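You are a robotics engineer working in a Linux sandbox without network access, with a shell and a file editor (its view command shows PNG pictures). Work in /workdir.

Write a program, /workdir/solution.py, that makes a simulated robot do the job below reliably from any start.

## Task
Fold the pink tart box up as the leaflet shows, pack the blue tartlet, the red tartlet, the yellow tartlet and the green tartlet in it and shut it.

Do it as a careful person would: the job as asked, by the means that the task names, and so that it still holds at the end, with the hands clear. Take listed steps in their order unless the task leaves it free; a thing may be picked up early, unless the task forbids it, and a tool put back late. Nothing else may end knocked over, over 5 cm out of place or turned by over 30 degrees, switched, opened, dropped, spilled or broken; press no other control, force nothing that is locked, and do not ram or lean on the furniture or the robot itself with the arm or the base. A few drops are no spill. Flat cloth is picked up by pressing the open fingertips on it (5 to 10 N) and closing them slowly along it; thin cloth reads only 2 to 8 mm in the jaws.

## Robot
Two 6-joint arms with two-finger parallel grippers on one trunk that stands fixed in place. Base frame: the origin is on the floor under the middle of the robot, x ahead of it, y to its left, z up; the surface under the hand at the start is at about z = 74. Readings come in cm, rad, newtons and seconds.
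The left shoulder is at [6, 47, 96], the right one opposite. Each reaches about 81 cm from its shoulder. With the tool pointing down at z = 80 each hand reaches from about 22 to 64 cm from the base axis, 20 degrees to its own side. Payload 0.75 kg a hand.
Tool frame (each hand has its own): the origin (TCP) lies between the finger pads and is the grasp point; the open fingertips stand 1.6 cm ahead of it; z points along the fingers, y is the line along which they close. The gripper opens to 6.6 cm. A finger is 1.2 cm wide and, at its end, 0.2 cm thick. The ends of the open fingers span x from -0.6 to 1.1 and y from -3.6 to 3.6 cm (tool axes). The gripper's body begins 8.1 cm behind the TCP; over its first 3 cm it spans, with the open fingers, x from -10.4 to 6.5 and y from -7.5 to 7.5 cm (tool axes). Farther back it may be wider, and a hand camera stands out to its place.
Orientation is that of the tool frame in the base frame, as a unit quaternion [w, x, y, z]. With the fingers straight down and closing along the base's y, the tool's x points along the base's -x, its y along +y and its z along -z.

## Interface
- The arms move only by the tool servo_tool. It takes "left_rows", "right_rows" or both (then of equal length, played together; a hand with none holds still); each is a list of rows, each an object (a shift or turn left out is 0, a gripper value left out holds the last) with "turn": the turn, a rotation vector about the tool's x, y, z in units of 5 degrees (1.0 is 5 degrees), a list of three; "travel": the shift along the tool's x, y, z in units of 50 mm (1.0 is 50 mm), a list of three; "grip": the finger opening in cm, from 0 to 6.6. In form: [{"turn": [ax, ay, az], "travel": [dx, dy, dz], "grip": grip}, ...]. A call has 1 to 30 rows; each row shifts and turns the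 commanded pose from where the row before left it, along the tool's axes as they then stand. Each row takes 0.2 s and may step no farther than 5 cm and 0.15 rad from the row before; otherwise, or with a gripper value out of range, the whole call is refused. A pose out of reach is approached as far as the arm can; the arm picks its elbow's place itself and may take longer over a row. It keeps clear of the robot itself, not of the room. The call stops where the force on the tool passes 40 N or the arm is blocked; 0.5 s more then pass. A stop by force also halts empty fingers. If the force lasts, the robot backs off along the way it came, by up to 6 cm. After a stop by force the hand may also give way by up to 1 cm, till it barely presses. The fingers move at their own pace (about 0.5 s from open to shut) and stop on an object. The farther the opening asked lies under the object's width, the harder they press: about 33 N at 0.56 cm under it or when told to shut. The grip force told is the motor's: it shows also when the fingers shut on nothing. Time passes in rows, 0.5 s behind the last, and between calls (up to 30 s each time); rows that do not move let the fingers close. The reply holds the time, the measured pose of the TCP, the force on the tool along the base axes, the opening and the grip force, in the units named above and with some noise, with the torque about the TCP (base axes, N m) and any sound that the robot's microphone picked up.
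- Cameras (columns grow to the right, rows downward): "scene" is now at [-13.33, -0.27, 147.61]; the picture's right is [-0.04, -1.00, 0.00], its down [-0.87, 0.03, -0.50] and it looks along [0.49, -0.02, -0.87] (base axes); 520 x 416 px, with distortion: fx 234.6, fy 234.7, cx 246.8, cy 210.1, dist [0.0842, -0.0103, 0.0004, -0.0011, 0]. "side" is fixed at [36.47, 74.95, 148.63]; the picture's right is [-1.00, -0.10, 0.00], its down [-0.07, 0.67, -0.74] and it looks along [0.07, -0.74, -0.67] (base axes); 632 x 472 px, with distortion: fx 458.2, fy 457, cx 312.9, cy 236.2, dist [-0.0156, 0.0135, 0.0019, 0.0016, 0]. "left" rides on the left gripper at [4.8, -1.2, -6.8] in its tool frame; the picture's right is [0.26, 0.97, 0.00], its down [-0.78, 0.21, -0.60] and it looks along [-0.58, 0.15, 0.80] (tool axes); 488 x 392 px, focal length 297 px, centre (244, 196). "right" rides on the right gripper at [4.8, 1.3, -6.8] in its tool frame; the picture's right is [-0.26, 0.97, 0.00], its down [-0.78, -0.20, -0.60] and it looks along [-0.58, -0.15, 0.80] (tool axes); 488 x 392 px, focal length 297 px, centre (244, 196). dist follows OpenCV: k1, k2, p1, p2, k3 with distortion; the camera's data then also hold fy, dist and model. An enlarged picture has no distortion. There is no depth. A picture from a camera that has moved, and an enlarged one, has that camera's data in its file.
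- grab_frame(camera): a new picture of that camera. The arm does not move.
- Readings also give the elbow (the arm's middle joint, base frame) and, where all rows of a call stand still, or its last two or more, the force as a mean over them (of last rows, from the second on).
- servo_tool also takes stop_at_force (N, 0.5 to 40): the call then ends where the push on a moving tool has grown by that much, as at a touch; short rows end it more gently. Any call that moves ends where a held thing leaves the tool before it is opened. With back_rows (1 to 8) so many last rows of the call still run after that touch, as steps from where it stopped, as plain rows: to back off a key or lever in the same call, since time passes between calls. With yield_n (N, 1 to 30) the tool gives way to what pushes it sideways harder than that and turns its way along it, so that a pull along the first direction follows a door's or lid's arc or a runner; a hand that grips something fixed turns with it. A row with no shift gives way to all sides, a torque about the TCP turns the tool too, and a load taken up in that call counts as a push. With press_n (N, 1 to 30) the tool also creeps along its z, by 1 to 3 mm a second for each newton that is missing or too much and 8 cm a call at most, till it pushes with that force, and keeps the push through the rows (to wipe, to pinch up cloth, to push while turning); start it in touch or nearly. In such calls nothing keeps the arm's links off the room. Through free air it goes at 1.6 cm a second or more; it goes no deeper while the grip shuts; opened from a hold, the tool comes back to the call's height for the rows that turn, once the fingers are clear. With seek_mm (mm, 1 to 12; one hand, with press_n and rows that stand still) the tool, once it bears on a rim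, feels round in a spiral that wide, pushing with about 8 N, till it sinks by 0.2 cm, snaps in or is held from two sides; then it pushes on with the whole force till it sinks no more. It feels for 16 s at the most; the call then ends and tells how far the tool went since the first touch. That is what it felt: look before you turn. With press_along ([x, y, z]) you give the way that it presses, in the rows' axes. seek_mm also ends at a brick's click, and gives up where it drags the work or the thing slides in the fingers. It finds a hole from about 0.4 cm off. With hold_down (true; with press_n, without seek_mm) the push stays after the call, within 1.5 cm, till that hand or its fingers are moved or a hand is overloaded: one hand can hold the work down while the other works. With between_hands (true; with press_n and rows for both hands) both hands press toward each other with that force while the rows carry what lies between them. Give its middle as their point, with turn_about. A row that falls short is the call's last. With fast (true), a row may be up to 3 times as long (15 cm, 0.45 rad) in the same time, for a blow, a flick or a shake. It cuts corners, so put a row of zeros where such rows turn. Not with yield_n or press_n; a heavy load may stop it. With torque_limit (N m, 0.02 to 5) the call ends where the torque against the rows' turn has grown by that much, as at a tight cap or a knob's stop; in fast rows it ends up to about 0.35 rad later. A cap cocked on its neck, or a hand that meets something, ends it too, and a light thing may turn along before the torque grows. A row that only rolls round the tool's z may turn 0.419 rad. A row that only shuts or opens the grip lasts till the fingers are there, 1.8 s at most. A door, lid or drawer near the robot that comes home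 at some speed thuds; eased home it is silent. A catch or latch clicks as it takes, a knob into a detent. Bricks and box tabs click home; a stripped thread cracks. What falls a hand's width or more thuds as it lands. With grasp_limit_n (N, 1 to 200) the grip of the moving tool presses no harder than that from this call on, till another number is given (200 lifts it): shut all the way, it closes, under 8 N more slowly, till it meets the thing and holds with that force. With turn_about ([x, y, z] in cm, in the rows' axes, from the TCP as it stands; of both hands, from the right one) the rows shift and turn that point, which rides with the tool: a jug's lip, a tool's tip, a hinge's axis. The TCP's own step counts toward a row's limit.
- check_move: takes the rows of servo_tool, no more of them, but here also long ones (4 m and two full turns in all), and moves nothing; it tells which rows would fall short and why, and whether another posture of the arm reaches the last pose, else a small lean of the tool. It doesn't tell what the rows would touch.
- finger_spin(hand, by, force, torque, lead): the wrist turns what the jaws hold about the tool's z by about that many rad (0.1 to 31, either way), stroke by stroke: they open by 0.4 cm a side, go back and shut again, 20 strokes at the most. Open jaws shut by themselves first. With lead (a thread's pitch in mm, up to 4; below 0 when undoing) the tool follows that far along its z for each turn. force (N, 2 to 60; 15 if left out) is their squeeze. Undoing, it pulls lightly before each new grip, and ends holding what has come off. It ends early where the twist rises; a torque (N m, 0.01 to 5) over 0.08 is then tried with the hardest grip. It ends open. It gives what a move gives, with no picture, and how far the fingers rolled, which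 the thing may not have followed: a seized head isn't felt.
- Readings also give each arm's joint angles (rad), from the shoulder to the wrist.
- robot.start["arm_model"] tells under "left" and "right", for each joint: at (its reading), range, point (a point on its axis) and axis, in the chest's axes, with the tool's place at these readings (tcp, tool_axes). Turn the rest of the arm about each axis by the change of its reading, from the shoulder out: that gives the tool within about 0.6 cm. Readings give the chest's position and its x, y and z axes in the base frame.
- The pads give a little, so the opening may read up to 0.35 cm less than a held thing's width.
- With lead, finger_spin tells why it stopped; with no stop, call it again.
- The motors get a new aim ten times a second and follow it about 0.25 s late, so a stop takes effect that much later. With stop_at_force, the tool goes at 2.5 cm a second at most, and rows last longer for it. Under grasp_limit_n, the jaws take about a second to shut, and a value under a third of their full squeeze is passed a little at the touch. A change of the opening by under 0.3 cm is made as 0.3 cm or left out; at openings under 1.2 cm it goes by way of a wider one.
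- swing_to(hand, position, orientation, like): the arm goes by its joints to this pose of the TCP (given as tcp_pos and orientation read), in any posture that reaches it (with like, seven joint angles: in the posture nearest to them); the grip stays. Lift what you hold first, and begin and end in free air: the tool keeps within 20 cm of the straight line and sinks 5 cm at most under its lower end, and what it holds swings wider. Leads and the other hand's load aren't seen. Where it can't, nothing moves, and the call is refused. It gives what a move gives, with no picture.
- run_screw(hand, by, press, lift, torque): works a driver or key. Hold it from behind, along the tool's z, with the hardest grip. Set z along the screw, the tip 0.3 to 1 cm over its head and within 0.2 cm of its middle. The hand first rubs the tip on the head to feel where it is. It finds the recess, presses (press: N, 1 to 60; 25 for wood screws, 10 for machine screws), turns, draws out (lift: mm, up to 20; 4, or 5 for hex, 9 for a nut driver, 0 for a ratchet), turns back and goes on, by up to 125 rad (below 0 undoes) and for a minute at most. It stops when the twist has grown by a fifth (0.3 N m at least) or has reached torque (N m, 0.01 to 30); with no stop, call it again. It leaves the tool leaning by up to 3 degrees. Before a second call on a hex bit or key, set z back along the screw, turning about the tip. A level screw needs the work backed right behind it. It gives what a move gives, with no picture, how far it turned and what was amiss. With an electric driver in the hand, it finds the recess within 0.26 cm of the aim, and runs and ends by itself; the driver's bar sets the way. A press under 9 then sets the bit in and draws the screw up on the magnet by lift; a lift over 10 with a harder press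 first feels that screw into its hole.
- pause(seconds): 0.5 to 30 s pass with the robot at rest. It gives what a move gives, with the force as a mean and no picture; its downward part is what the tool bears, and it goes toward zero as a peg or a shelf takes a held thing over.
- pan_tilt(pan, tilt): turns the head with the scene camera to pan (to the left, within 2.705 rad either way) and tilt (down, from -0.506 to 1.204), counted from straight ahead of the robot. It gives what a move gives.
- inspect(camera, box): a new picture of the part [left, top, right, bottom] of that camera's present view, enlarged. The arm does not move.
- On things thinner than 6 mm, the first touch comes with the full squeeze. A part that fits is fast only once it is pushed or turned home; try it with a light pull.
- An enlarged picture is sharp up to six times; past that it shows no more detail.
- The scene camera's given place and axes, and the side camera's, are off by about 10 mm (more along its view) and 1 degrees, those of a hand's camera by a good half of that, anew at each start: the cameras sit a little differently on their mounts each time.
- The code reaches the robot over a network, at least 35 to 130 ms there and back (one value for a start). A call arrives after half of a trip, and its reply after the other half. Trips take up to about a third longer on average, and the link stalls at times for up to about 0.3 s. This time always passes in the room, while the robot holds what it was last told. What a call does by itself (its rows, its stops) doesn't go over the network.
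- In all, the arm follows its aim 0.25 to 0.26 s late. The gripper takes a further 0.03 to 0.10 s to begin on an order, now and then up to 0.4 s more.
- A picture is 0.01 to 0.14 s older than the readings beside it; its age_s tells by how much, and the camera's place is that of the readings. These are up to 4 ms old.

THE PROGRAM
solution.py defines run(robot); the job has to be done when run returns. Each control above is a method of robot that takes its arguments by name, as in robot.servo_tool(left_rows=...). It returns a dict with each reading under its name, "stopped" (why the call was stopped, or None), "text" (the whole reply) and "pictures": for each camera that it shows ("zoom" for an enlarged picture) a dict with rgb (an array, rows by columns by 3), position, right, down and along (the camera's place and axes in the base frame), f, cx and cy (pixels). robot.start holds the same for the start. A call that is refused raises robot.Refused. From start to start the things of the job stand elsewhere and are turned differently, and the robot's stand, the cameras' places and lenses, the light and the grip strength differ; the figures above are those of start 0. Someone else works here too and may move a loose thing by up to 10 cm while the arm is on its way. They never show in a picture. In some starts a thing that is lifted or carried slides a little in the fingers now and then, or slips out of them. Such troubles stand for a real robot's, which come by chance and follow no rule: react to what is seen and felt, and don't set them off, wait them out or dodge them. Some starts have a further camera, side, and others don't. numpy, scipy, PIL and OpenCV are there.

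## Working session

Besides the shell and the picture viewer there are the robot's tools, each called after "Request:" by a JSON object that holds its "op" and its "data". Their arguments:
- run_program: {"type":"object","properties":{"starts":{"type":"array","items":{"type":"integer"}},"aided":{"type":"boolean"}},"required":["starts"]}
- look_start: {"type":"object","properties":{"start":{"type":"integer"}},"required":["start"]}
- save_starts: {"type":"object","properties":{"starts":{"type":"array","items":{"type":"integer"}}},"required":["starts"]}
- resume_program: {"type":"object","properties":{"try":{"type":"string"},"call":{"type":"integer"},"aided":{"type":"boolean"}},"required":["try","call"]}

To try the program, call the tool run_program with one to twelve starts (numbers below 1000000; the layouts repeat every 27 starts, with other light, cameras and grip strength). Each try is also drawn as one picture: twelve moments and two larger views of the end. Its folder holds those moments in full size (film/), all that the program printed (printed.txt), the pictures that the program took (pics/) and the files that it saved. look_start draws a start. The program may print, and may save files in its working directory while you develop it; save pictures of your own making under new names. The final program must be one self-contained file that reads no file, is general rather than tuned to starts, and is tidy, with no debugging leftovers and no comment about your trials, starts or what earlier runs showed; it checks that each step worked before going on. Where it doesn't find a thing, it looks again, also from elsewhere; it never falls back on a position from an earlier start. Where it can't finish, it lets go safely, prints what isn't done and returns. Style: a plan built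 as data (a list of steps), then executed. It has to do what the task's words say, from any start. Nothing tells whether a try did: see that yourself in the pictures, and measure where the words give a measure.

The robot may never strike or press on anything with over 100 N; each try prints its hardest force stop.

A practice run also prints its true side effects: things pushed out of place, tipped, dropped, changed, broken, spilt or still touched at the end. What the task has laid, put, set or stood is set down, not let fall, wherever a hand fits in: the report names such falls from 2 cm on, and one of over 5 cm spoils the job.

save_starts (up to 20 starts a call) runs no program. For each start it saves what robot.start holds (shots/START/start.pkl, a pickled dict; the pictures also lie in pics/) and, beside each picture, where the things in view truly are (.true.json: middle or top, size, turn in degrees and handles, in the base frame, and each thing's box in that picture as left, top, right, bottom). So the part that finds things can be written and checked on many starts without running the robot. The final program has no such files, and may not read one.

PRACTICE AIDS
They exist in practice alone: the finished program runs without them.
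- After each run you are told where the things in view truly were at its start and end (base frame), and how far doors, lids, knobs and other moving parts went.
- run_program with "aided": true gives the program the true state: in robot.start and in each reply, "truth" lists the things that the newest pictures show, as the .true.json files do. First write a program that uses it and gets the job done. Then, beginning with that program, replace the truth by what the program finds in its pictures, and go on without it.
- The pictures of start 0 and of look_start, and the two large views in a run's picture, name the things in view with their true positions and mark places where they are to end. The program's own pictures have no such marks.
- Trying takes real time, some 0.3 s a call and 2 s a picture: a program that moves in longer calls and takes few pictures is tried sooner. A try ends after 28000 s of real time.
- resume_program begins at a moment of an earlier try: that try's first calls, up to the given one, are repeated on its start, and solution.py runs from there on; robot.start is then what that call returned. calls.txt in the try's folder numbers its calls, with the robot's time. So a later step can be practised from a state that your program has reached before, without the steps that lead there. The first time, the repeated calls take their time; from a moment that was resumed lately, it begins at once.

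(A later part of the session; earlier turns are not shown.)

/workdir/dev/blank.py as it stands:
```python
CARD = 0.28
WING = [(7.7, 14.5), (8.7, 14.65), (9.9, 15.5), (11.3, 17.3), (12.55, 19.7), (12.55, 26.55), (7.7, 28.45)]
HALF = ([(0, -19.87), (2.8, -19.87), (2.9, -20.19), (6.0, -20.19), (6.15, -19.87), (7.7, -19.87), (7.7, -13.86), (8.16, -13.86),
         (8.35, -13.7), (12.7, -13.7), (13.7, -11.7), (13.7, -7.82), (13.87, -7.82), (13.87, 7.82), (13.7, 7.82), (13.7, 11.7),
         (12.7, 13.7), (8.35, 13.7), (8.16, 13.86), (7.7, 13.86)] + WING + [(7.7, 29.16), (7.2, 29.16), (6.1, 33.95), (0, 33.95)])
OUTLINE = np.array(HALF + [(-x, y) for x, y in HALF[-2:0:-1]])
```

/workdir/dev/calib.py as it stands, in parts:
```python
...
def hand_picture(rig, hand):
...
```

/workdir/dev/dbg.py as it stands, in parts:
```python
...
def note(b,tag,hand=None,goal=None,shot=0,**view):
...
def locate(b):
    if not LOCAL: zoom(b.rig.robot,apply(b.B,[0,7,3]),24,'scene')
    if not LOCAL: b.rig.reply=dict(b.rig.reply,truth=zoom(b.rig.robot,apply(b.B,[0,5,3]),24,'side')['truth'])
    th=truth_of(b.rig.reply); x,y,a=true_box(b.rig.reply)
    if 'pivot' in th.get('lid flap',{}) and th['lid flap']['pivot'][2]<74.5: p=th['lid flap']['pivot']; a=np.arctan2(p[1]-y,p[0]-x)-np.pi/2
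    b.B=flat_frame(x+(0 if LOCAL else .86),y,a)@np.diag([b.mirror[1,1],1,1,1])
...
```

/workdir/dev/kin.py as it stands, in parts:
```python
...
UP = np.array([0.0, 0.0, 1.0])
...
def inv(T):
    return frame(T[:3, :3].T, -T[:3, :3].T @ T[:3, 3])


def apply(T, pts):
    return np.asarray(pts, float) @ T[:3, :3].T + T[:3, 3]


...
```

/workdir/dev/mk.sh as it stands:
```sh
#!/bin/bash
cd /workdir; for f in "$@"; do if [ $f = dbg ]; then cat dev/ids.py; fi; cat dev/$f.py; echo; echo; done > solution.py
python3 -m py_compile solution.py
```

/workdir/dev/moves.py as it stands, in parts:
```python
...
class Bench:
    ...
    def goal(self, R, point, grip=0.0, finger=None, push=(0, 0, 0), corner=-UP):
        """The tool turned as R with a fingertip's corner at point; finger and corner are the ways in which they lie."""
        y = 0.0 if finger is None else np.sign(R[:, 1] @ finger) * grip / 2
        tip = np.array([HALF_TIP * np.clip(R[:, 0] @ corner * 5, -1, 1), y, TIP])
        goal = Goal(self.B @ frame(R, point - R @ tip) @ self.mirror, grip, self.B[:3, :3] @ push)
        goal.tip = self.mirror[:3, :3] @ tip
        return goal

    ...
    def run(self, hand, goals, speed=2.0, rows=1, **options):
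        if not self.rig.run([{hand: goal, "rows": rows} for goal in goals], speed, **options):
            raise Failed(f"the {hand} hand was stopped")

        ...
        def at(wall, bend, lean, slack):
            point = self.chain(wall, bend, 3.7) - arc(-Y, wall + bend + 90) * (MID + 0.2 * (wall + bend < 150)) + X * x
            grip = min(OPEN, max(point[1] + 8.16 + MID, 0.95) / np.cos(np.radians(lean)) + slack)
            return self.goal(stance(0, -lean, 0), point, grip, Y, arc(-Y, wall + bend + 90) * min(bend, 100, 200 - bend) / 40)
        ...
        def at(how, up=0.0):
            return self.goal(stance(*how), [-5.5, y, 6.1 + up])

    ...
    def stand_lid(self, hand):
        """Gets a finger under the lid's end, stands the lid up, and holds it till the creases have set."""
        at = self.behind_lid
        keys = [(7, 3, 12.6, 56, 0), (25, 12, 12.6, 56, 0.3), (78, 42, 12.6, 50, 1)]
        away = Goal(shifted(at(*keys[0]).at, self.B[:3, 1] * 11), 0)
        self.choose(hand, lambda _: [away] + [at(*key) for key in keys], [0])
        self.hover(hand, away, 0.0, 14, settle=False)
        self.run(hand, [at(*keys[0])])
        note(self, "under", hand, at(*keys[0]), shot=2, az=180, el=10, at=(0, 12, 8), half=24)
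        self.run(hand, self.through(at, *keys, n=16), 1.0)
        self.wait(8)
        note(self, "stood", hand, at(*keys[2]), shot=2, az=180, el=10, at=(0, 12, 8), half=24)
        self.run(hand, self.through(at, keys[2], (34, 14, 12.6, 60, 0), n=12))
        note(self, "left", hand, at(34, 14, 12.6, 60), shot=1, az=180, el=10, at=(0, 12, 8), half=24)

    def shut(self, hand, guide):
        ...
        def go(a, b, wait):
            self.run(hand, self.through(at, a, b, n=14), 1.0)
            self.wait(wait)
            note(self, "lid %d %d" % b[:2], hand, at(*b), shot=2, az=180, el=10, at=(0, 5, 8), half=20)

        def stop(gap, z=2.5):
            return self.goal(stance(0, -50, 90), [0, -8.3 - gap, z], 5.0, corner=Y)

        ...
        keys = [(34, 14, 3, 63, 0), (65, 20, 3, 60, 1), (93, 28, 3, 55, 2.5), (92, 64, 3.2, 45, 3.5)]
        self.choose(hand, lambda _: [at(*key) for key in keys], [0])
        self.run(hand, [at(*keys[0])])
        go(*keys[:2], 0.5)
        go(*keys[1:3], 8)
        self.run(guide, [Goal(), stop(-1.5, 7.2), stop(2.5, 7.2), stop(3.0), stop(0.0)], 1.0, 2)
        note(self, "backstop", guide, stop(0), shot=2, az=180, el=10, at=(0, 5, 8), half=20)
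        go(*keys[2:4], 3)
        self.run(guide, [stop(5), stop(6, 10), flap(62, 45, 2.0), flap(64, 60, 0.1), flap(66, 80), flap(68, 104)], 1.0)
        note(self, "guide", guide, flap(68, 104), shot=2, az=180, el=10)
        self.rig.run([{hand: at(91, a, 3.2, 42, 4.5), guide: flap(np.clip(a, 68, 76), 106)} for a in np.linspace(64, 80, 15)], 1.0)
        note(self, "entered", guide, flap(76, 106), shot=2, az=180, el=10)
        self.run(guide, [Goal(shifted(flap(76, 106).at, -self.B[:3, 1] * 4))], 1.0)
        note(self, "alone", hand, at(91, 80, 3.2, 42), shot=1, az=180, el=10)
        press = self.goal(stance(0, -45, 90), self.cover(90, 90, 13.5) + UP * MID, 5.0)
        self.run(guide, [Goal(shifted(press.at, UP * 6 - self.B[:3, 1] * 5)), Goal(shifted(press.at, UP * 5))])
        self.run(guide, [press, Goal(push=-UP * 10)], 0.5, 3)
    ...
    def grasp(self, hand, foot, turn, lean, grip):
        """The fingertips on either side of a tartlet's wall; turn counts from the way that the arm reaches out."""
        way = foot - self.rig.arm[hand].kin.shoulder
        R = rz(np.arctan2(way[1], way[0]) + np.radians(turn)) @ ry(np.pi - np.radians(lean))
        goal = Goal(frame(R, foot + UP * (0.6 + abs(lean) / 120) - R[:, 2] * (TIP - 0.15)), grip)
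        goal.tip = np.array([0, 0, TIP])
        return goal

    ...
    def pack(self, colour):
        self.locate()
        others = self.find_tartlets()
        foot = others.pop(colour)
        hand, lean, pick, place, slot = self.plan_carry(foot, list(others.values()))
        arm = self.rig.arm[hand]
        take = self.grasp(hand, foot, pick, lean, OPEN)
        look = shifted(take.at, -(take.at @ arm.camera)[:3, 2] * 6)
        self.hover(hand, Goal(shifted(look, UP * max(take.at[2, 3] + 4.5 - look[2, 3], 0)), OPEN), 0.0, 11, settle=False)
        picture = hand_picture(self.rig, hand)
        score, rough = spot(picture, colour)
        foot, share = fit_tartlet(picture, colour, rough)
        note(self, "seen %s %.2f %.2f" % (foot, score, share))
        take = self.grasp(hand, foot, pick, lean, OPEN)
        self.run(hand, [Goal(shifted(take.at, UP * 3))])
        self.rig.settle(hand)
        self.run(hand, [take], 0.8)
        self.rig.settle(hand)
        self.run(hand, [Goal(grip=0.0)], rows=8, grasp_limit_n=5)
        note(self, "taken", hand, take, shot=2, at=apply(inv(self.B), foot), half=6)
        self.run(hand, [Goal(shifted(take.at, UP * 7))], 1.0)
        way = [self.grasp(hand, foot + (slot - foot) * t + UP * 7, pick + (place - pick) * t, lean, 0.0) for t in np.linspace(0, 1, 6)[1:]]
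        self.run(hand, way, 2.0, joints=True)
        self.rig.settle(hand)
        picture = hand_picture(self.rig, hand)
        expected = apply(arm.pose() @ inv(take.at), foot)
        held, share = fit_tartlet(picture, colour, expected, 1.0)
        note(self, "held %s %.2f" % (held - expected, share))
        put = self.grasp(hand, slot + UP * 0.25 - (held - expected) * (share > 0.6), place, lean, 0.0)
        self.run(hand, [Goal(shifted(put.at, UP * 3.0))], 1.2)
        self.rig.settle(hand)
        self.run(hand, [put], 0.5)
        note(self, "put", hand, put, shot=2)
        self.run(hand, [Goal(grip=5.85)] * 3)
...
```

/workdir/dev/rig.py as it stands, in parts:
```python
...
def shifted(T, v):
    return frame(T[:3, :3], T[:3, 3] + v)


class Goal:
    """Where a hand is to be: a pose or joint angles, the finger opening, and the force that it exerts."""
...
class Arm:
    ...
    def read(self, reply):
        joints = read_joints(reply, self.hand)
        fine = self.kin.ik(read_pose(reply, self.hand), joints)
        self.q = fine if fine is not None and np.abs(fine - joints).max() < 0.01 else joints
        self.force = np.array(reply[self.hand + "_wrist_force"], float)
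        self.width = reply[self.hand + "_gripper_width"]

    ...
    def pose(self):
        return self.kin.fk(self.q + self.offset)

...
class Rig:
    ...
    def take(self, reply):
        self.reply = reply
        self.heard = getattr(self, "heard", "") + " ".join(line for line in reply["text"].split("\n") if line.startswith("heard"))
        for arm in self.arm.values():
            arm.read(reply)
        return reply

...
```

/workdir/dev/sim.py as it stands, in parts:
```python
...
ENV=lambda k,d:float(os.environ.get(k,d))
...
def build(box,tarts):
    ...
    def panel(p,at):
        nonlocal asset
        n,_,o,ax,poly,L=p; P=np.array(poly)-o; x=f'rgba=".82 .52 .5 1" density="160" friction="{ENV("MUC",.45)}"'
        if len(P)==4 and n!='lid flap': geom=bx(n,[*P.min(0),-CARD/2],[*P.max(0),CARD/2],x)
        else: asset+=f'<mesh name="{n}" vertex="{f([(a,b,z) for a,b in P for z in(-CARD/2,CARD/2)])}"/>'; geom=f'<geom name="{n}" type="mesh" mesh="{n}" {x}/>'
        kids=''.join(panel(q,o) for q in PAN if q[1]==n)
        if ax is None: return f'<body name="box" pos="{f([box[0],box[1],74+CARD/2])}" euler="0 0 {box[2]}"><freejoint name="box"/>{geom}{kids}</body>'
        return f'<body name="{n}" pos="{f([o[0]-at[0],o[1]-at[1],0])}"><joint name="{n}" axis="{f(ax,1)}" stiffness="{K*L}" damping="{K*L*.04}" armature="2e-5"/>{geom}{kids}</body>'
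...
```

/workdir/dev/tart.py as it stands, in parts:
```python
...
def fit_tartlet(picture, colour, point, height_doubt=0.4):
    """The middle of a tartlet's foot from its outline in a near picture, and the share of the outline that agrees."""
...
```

View /workdir/pics/t.png

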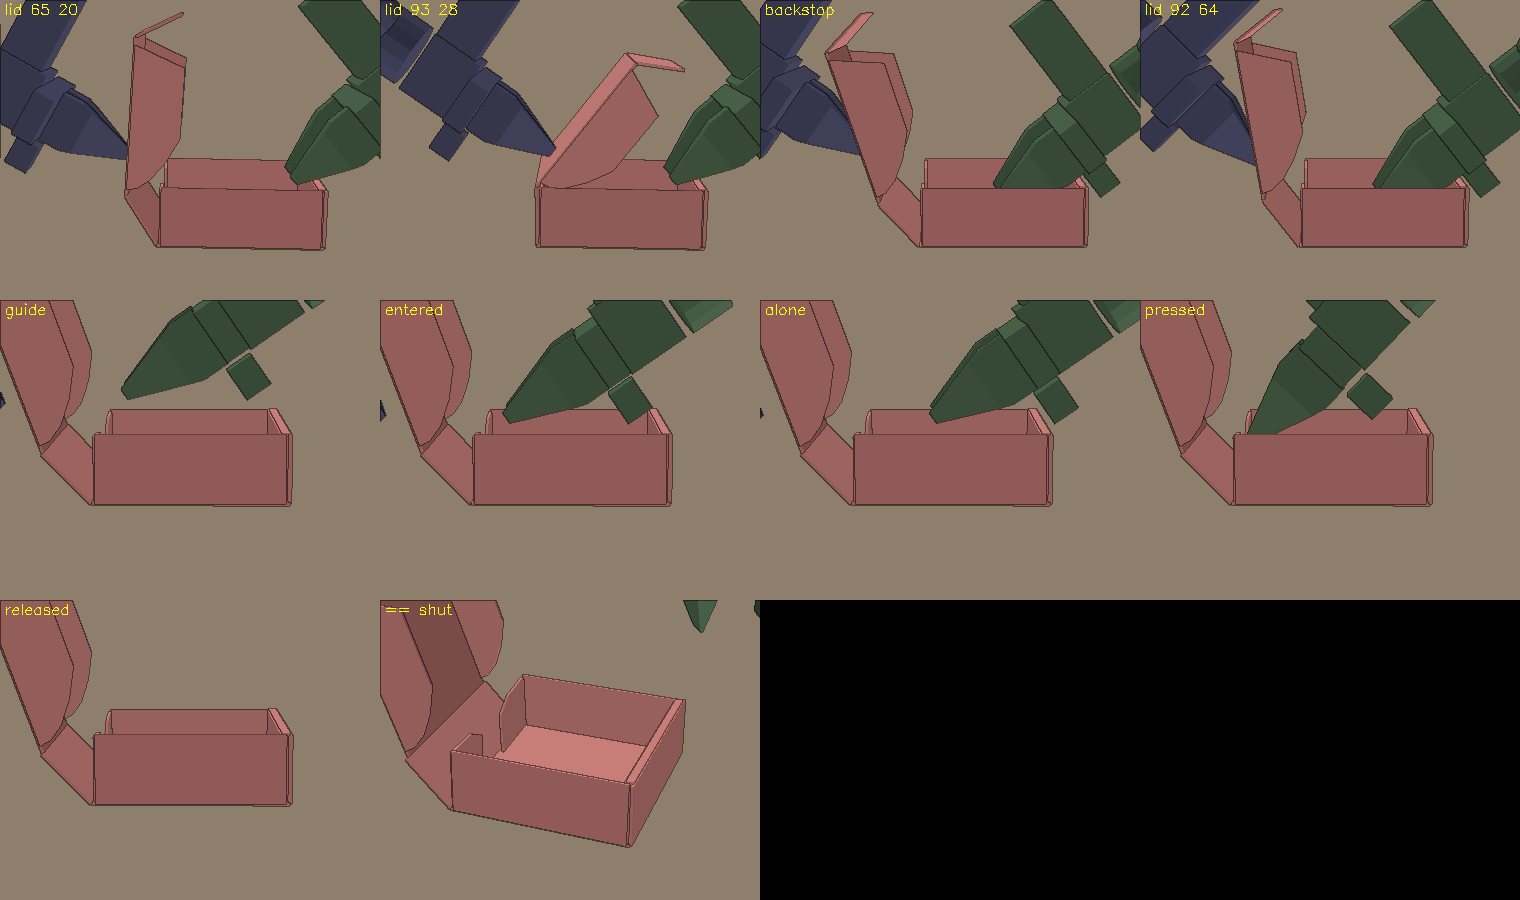

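```bash
cd /workdir; python3 - <<'E'
s=open('dev/moves.py').read()
s=s.replace('''        self.run(hand, [at(*keys[0])])
        go(*keys[:2], 0.5)
        go(*keys[1:3], 8)
        self.run(guide, [Goal(), stop(-1.5, 7.2), stop(2.5, 7.2), stop(3.0), stop(0.0)], 1.0, 2)
        note(self, "backstop", guide, stop(0), shot=2, az=180, el=10, at=(0, 5, 8), half=20)
''','''        self.run(guide, [Goal(), Goal(shifted(self.rig.arm[guide].goal(), UP * 3)), stop(3.0, 8.5), stop(3.0)], 1.5, 2)
        self.locate()
        self.run(guide, [stop(0.1)], 1.0)
        note(self, "backstop", guide, stop(0), shot=2, az=180, el=10, at=(0, 5, 8), half=20)
        self.run(hand, [at(*keys[0])])
        go(*keys[:2], 3)
        go(*keys[1:3], 6)
''').replace("def stop(gap, z=2.5)","def stop(gap, z=4.4)").replace("[stop(5), stop(6, 10), flap","[stop(6), stop(7, 11), flap")
s=s.replace('''        self.run(hand, [Goal(shifted(take.at, UP * 7))], 1.0)
''','''        self.run(hand, [Goal(shifted(take.at, UP * 7))], 1.0)
        picture = hand_picture(self.rig, hand)
        expected = apply(arm.pose() @ inv(take.at), foot)
        held, share = fit_tartlet(picture, colour, expected, 1.0)
        note(self, "held %s %.2f" % (held - expected, share))
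''').replace('''        picture = hand_picture(self.rig, hand)
        expected = apply(arm.pose() @ inv(take.at), foot)
        held, share = fit_tartlet(picture, colour, expected, 1.0)
        note(self, "held %s %.2f" % (held - expected, share))
        put = self.grasp(hand, slot + UP * 0.25 - (held - expected) * (share > 0.6), place, lean, 0.0)''','''        hand_picture(self.rig, hand)
        put = self.grasp(hand, slot + UP * 0.2, place, lean, 0.0)''')
open('dev/moves.py','w').write(s)
s=open('dev/sim.py').read()
s=s.replace('''<freejoint name="box"/>{geom}''','''<freejoint name="box"/><inertial pos="0 0 .01" mass="{ENV("LOAD",.012)}" diaginertia="1e-4 1e-4 2e-4"/>{geom}''')
open('dev/sim.py','w').write(s)
E
dev/mk.sh kin blank rig calib tart moves dbg e9; LOAD=.1 BOX="(39.5,-4,0)" K=0.011 FROM=shut MUTE=insist,planted,pinched,pried python3 dev/sim.py 25
```

```text
#230 choose 0 [ 2.1  2.8  6.5  2.6  7.7  1.2 24.1]  |  | 
#232 backstop at 0.0,-8.4,4.41 e 0.0,-0.1,0.0 g5.00/0 P0 F0,0,0 | wt=90 box=39.8,-2.9,-0 | Rfp-wt:5 Rfm-wt:2
#235 lid 65 20 at -0.1,10.9,8.22 e -0.1,-0.0,-0.1 g0.00/0 P1 F0,1,-0 | bw=60 lfe=91 lid=34 rfe=91 box=39.8,-3.0,-0 | Lfp-lid:1
#237 lid 93 28 at -0.0,6.4,8.30 e -0.0,-0.0,-0.2 g0.00/0 P2 F0,1,1 | bw=89 llw=95 lid=38 box=39.8,-3.1,-0 | Lfp-lid:2 Rfp-fw:2 Lfm-lid:1 llw-ls:1 rlw-rs:1
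#239 lid 92 64 at 0.1,5.1,7.16 e 0.1,0.0,-0.1 g-0.01/0 P4 F1,0,3 | bw=91 fw=91 llw=94 ls=92 lid=66 rs=92 box=40.0,-3.3,-1 | Lfp-lid:3 Lfm-lid:5 Rfp-fw:6 llw-ls:2 rlw-rs:2 bw-lbe:2 bw-rbe:2 fw-lfe:2 fw-rfe:2 Rfm-fw:1
#240 guide at 0.3,-7.1,8.91 e 0.3,-0.5,0.1 g5.03/1 P1 F-3,-7,4 | bw=87 fw=90 lbe=89 lfe=90 lid=76 lf=84 rbe=89 rfe=90 box=40.2,-3.0,-0 | Lfm-lid:5 Rfm-fw:1 Rfm-lf:3 Lfp-lid:2 Rfp-lf:8 lbe-llw:2 rbe-rlw:3 lf-wt:3
#241 entered at 0.6,-7.1,8.50 e 0.6,-0.4,1.8 g5.04/2 P1 F-3,-9,12 | lid=77 lf=79 box=40.3,-2.8,-0 | Lfp-lid:8 Lfm-lid:5 Rfp-lf:14 llw-ls:1 lbe-llw:3 rlw-rs:1 iw-rfe:1 rbe-rlw:3 lf-wt:13 Rfm-lf:16 fw-lf:13
#242 alone at 0.3,5.0,6.49 e 0.3,0.1,0.0 g-0.00/0 P4 F1,0,4 | bw=89 lbe=90 lfe=91 lid=84 lf=59 rbe=91 rfe=91 | Lfp-lid:8 Lfm-lid:5 Rfp-lf:10 rbe-rlw:1 fw-lf:10
#246 pressed at 0.1,-5.3,6.50 e 0.1,0.1,0.5 g5.00/0 P10 F-1,-2,14 | bw=88 fw=91 lid=90 lf=13 | Lfp-lid:2 Lfm-lid:4 iw-rfe:1 fw-lf:1 Rfm-lid:7 Rfp-lid:10 lf-wt:11 lbe-llw:3 rbe-rlw:3
#248 released  | bw=64 fw=90 lbe=89 lfe=90 llw=95 ls=93 lid=54 lf=61 rfe=90 rs=93 | Rfp-lid:8 Rfm-lid:10 fw-lfe:2 fw-rfe:2 lf-wt:11 lbe-llw:1 rbe-rlw:1
#253 == shut  | bw=51 lbe=90 llw=94 lid=53 | lbe-llw:1
== sim 25 time 625 calls 23 pics 0 real 13
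```

View /workdir/pics/t.png

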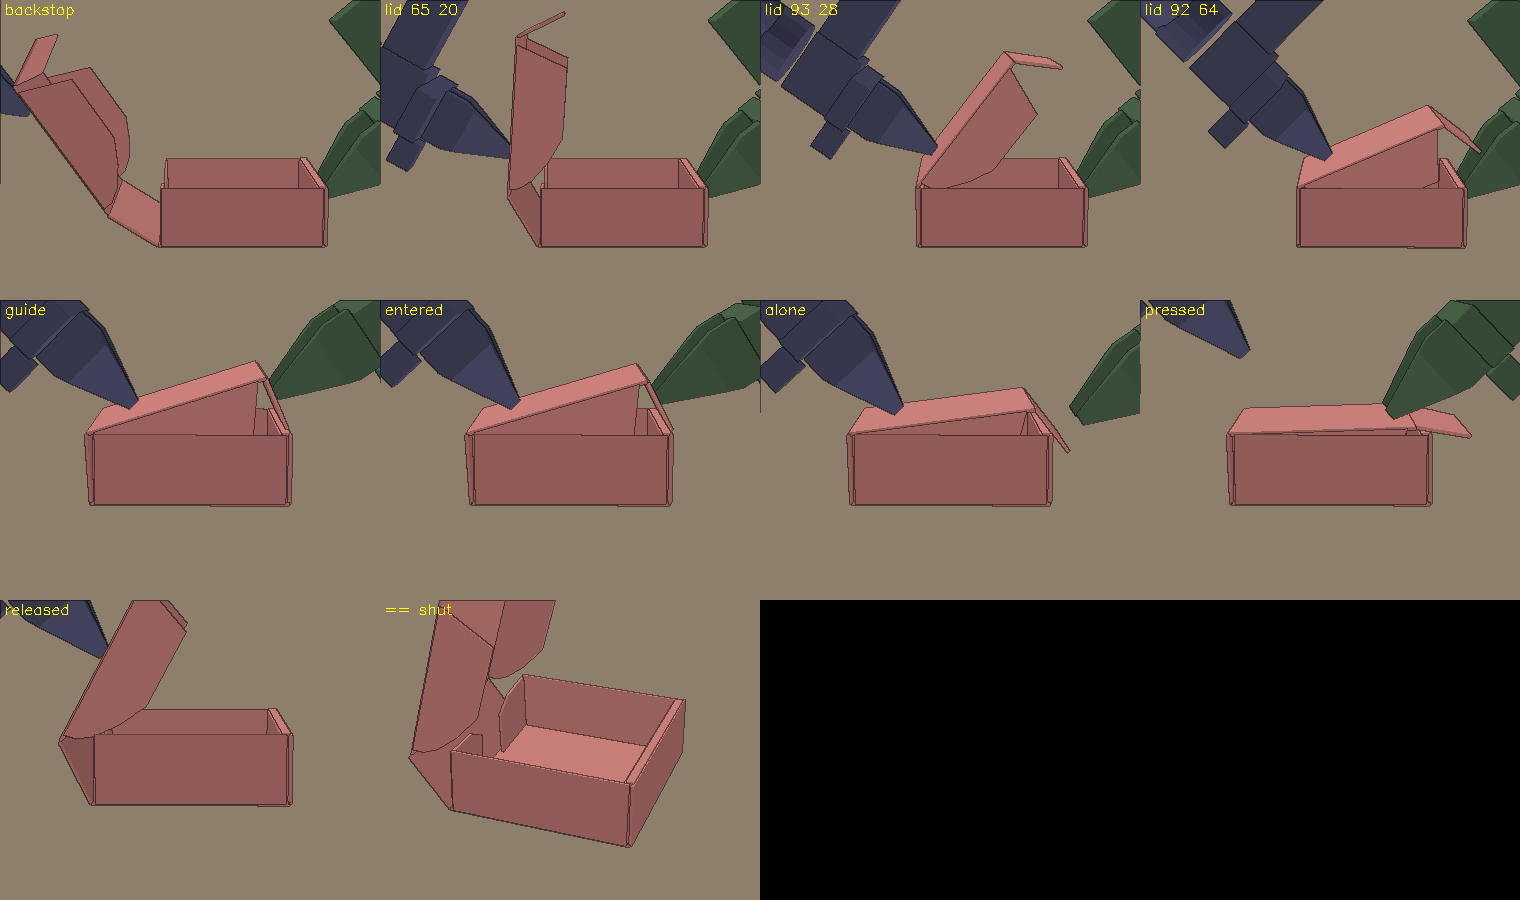

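```bash
cd /workdir && ls dev runs | head -100 && wc -l dev/*.py
```

```text
dev:
blank.py
calib.py
dbg.py
e1.py
e10.py
e2.py
e3.py
e3b.py
e4.py
e5.py
e6.py
e7.py
e8.py
e9.py
fit0.py
ids.py
kin.py
last.sh
look.py
mk.sh
mkids.py
moves.py
peek.py
raw.py
rig.py
sheet.py
sim.py
slackfit.py
stub.py
tart.py

runs:
003_start3
004_start3
005_start3
005_start9
006_start24
006_start25
006_start3
007_start24
008_start24
009_start24
010_start24
011_start24
012_start25
012_start3
012_start9
014_start106
014_start133
014_start25
014_start52
014_start79
015_start25
016_start25
017_start25
018_start25
019_start25
020_start25
021_start25
022_start25
023_start25
024_start25
025_start25
026_start25
027_start25
028_start25
029_start25
030_start25
031_start25
032_start25
033_start25
034_start25
035_start25
036_start25
037_start25
038_start25
039_start25
040_start25
041_start25
042_start25
043_start25
044_start25
     6 dev/blank.py
   147 dev/calib.py
    82 dev/dbg.py
    24 dev/e1.py
    11 dev/e10.py
    19 dev/e2.py
    32 dev/e3.py
    20 dev/e3b.py
    33 dev/e4.py
    44 dev/e5.py
    25 dev/e6.py
    22 dev/e7.py
    38 dev/e8.py
    31 dev/e9.py
    47 dev/fit0.py
     3 dev/ids.py
   111 dev/kin.py
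    17 dev/look.py
     6 dev/mkids.py
   503 dev/moves.py
     8 dev/peek.py
    31 dev/raw.py
   190 dev/rig.py
    13 dev/sheet.py
   186 dev/sim.py
    28 dev/slackfit.py
    53 dev/stub.py
    59 dev/tart.py
  1789 total
```

```bash
cd /workdir && cat dev/kin.py dev/blank.py dev/rig.py
```

```text
import numpy as np
import cv2
from scipy.spatial.transform import Rotation

SIDE = {"left": 1.0, "right": -1.0}
UP = np.array([0.0, 0.0, 1.0])


def unit(v):
    v = np.asarray(v, float)
    return v / np.linalg.norm(v)


def rot(v):
    return cv2.Rodrigues(np.asarray(v, float))[0]


def rotvec(R):
    return Rotation.from_matrix(R).as_rotvec()


def frame(R=np.eye(3), p=(0, 0, 0)):
    T = np.eye(4)
    T[:3, :3], T[:3, 3] = R, p
    return T


def inv(T):
    return frame(T[:3, :3].T, -T[:3, :3].T @ T[:3, 3])


def apply(T, pts):
    return np.asarray(pts, float) @ T[:3, :3].T + T[:3, 3]


def wrap(a):
    return (a + np.pi) % (2 * np.pi) - np.pi


def rx(a):
    c, s = np.cos(a), np.sin(a)
    return np.array([[1, 0, 0], [0, c, -s], [0, s, c]])


def ry(a):
    c, s = np.cos(a), np.sin(a)
    return np.array([[c, 0, s], [0, 1, 0], [-s, 0, c]])


def rz(a):
    c, s = np.cos(a), np.sin(a)
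    return np.array([[c, -s, 0], [s, c, 0], [0, 0, 1]])


class Kinematics:
    """Closed-form model of one arm: yaw, shoulder, elbow, forearm roll, wrist pitch, wrist roll."""
    UPPER, BEND, FORE, HAND = 30.594, 0.1974, 30.0, 19.98
    LOW = np.array([-3.054, -1.815, 0.035, -3.054, -1.832, -3.054])
    HIGH = np.array([3.054, 1.221, 3.106, 3.054, 2.199, 3.054])

    def __init__(self, hand):
        self.s = -SIDE[hand]
        self.shoulder = np.array([6.0, 47.0 * SIDE[hand], 96.0])

    def chain(self, q):
        """Elbow, wrist and the tool's frame."""
        A = rz(self.s * q[0])
        elbow = self.shoulder + A @ ry(q[1] + self.BEND) @ [0, 0, self.UPPER]
        F = A @ ry(q[1] + q[2])
        wrist = elbow + F[:, 2] * self.FORE
        R = F @ rz(self.s * q[3]) @ ry(q[4]) @ rz(self.s * q[5])
        return elbow, wrist, frame(R, wrist + R[:, 2] * self.HAND)

    def fk(self, q):
        return self.chain(q)[2]

    def ik(self, T, near=None):
        """Joint angles for a tool frame, or None where the wrist is out of reach."""
        w = T[:3, 3] - T[:3, 2] * self.HAND - self.shoulder
        yaw, r, d = np.arctan2(w[1], w[0]), np.hypot(w[0], w[1]), np.linalg.norm(w)
        c = (d * d - self.UPPER ** 2 - self.FORE ** 2) / (2 * self.UPPER * self.FORE)
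        if abs(c) > 1:
            return None
        fold = np.arccos(c)
        lean = np.arctan2(r, w[2]) - np.arctan2(self.FORE * np.sin(fold), self.UPPER + self.FORE * c)
        q1, q2 = lean - self.BEND, fold + self.BEND
        W = (rz(yaw) @ ry(q1 + q2)).T @ T[:3, :3]
        a, b, g = np.arctan2(W[1, 2], W[0, 2]), np.arccos(np.clip(W[2, 2], -1, 1)), np.arctan2(W[2, 1], -W[2, 0])
        options = [np.array([self.s * yaw, q1, q2, self.s * a, b, self.s * g]),
                   np.array([self.s * yaw, q1, q2, self.s * wrap(a + np.pi), -b, self.s * wrap(g + np.pi)])]
        if near is None:
            return options[0]
        return min(options, key=lambda o: np.abs(o - near).sum() + 9 * np.any((o < self.LOW - 0.08) | (o > self.HIGH + 0.08)))

    def jacobian(self, q):
        T = self.fk(q)
        J = np.zeros((6, 6))
        for j in range(6):
            U = self.fk(q + 1e-5 * np.eye(6)[j])
            D = U[:3, :3] @ T[:3, :3].T
            J[:, j] = np.r_[U[:3, 3] - T[:3, 3], D[2, 1], D[0, 2], D[1, 0]] / 1e-5
        return J


def read_pose(reply, hand):
    w, x, y, z = reply[hand + "_orientation"]
    return frame(Rotation.from_quat([x, y, z, w]).as_matrix(), reply[hand + "_tcp_pos"])


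def read_joints(reply, hand):
    return np.delete(np.array(reply[hand + "_joint angles"], float), 2)
CARD = 0.28
WING = [(7.7, 14.5), (8.7, 14.65), (9.9, 15.5), (11.3, 17.3), (12.55, 19.7), (12.55, 26.55), (7.7, 28.45)]
HALF = ([(0, -19.87), (2.8, -19.87), (2.9, -20.19), (6.0, -20.19), (6.15, -19.87), (7.7, -19.87), (7.7, -13.86), (8.16, -13.86),
         (8.35, -13.7), (12.7, -13.7), (13.7, -11.7), (13.7, -7.82), (13.87, -7.82), (13.87, 7.82), (13.7, 7.82), (13.7, 11.7),
         (12.7, 13.7), (8.35, 13.7), (8.16, 13.86), (7.7, 13.86)] + WING + [(7.7, 29.16), (7.2, 29.16), (6.1, 33.95), (0, 33.95)])
OUTLINE = np.array(HALF + [(-x, y) for x, y in HALF[-2:0:-1]])
TABLE = 74.0
TIP = 1.6
OPEN = 6.6


class Failed(Exception):
    """A step that cannot be carried out."""


def delta(x):
    return frame(rot(x[3:]), x[:3])


def blend(A, B, t):
    return frame(A[:3, :3] @ rot(rotvec(A[:3, :3].T @ B[:3, :3]) * t), A[:3, 3] + (B[:3, 3] - A[:3, 3]) * t)


def shifted(T, v):
    return frame(T[:3, :3], T[:3, 3] + v)


class Goal:
    """Where a hand is to be: a pose or joint angles, the finger opening, and the force that it exerts."""

    def __init__(self, at=None, grip=None, push=(0, 0, 0)):
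        self.at, self.grip, self.push = at, grip, np.array(push, float)


class Arm:
    """One arm: its aim, the slack of its joints, and the errors of its readings."""
    SLACK = np.array([0.003, 0.019, 0.010, 0.004, 0.006, 0.003])
    SAG = np.array([0, -0.007, 0.001, 0, -0.003, 0])
    STIFF = np.array([43.0, 200.0, 210.0, 78.0, 37.0, 10.0])

    def __init__(self, hand, reply):
        self.hand, self.kin = hand, Kinematics(hand)
        self.offset = np.zeros(6)
        self.mount = np.eye(4)
        self.learnt = np.zeros((2, 6))
        self.grip = reply[hand + "_gripper_width"]
        self.read(reply)
        self.restart()

    def read(self, reply):
        joints = read_joints(reply, self.hand)
        fine = self.kin.ik(read_pose(reply, self.hand), joints)
        self.q = fine if fine is not None and np.abs(fine - joints).max() < 0.01 else joints
        self.force = np.array(reply[self.hand + "_wrist_force"], float)
        self.width = reply[self.hand + "_gripper_width"]

    def restart(self):
        self.aim, self.way, self.push = self.q.copy(), np.zeros(6), np.zeros(3)
        self.command = self.kin.fk(self.q)

    def point(self):
        return self.aim, self.grip, self.push

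    def pose(self):
        return self.kin.fk(self.q + self.offset)

    def goal(self):
        return self.kin.fk(self.aim + self.offset)

    def solve(self, T, near=None):
        """Joint angles that put the tool truly at T with the wrist bent downward, or None."""
        q = self.kin.ik(T)
        if q is None:
            return None
        q = q - self.offset
        return q if np.all(q > self.kin.LOW + [.05, .05, .3, .05, 1.93, .05]) and np.all(q < self.kin.HIGH - 0.05) else None

    def exerted(self, tip=(0, 0, TIP)):
        """The force that a point of the tool exerts, from how far the joints lag behind their command."""
        J = self.kin.jacobian(self.q)
        lever = self.kin.fk(self.q)[:3, :3] @ tip
        J = (J[:3] + np.cross(J[3:].T, lever).T) / 100
        lag = self.kin.ik(self.command, self.q) - self.q - self.SAG - self.learnt.mean(0)
        doubt = self.SLACK + 0.002
        return np.linalg.lstsq(J.T / (self.STIFF * doubt)[:, None], lag / doubt, rcond=None)[0]

    def learn(self):
        """Corrects the slack of the joints that have come to rest in free air."""
        miss = self.aim - self.q
        for side, way in enumerate((-1, 1)):
            self.learnt[side] = np.clip(self.learnt[side] + np.where(self.way * way > 0.9, miss, 0), -0.018, 0.018)
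        self.way = np.where(np.abs(miss) > 0.001, np.sign(miss), self.way)

    def lead(self, q, grip, push):
        """The joint command for an aim: led by the slack the way that each joint moves, and by its give under the push."""
        self.way = np.clip(self.way + 12 * (q - self.aim) / self.SLACK, -1, 1)
        self.aim, self.grip, self.push = q, grip, push
        slack = self.way * self.SLACK + (self.learnt[0] * (1 - self.way) + self.learnt[1] * (1 + self.way)) / 2
        return self.kin.fk(q + self.SAG + slack + self.kin.jacobian(q)[:3].T @ push / 100 / self.STIFF)

    def parts(self, command):
        step = inv(self.command) @ command
        return int(max(np.linalg.norm(step[:3, 3]) / 4.8, np.linalg.norm(rotvec(step[:3, :3])) / 0.145)) + 1

    def rows(self, command, parts):
        rows, begin = [], self.command
        for i in range(1, parts + 1):
            pose = blend(begin, command, i / parts)
            step, self.command = inv(self.command) @ pose, pose
            rows.append({"travel": (step[:3, 3] / 5).tolist(), "turn": (np.degrees(rotvec(step[:3, :3])) / 5).tolist(),
                         "grip": float(np.clip(self.grip, 0, OPEN))})
        return rows


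class Rig:
    """Both arms, moved in true poses of the base frame."""

    def __init__(self, robot):
        self.robot, self.reply, self.heard = robot, robot.start, ""
        self.arm = {hand: Arm(hand, robot.start) for hand in SIDE}

    def take(self, reply):
        self.reply = reply
        self.heard = getattr(self, "heard", "") + " ".join(line for line in reply["text"].split("\n") if line.startswith("heard"))
        for arm in self.arm.values():
            arm.read(reply)
        return reply

    def play(self, paths, **options):
        """Runs one list of (joints, grip, push) for each hand, all of one length."""
        rows = {hand: [] for hand in paths}
        for points in zip(*paths.values()):
            commands = {hand: self.arm[hand].lead(*point) for hand, point in zip(paths, points)}
            parts = max(self.arm[hand].parts(command) for hand, command in commands.items())
            for hand, command in commands.items():
                rows[hand] += self.arm[hand].rows(command, parts)
        for i in range(0, max(map(len, rows.values())), 30):
            reply = self.take(self.robot.servo_tool(**{hand + "_rows": rows[hand][i:i + 30] for hand in rows}, **options))
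            if reply["stopped"] or "out of reach" in reply["text"]:
                for arm in self.arm.values():
                    arm.restart()
                return False
        return True

    def run(self, stages, speed=2.0, joints=False, **options):
        """Goes through stages {hand: pose or (pose, grip)}: on straight lines, or by the joints."""
        hands = [hand for hand in SIDE if any(hand in stage for stage in stages)]
        paths = {hand: [self.arm[hand].point()] for hand in hands}
        for stage in stages:
            n = stage.get("rows", 1)
            while True:
                legs = {hand: self.leg(hand, paths[hand][-1], stage.get(hand), n, joints) for hand in hands}
                need = max(self.strain(hand, [paths[hand][-1]] + legs[hand], stage.get("speed", speed)) for hand in hands)
                if need <= 1.001:
                    break
                n = max(n + 1, int(n * need))
                if n > 150:
                    raise Failed("a move passes a singular posture")
            for hand in hands:
                paths[hand] += legs[hand]
        return self.play({hand: path[1:] for hand, path in paths.items()}, **options)

    def leg(self, hand, begin, target, n, joints):
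        arm, (q, grip, push) = self.arm[hand], begin
        if target is None:
            return [begin] * n
        goal = target if isinstance(target, Goal) else Goal(target)
        target, end_grip = q if goal.at is None else goal.at, grip if goal.grip is None else goal.grip
        start, points = arm.kin.fk(q + arm.offset), []
        end = target if target.ndim == 1 else arm.solve(target, q) if joints else None
        for i in range(1, n + 1):
            q = begin[0] + (end - begin[0]) * i / n if end is not None else arm.solve(blend(start, target, i / n), q)
            if q is None:
                raise Failed(f"the {hand} arm does not reach {np.round(target[:3, 3])}")
            points.append((q, grip + (end_grip - grip) * i / n, push + (goal.push - push) * i / n))
        return points

    def strain(self, hand, path, speed):
        """The longest step of a path, as a share of what a row may do."""
        poses = [self.arm[hand].kin.fk(q) for q, _, _ in path]
        steps = [inv(a) @ b for a, b in zip(poses, poses[1:])]
        return max(max(np.linalg.norm(s[:3, 3]) for s in steps) / speed, max(np.linalg.norm(rotvec(s[:3, :3])) for s in steps) / 0.1,
                   np.abs(np.diff([q for q, _, _ in path], axis=0)).max() / 0.2)

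    def move(self, speed=2.0, joints=False, **stage):
        return self.run([stage], speed, joints)

    def settle(self, *hands, within=0.12):
        """Works off what is left between aim and reading, for hands in free air."""
        for _ in range(3):
            off = [h for h in hands if np.linalg.norm(self.arm[h].pose()[:3, 3] - self.arm[h].goal()[:3, 3]) > within]
            if not off:
                return
            for hand in off:
                self.arm[hand].learn()
            self.play({h: [self.arm[h].point()] for h in off})
```

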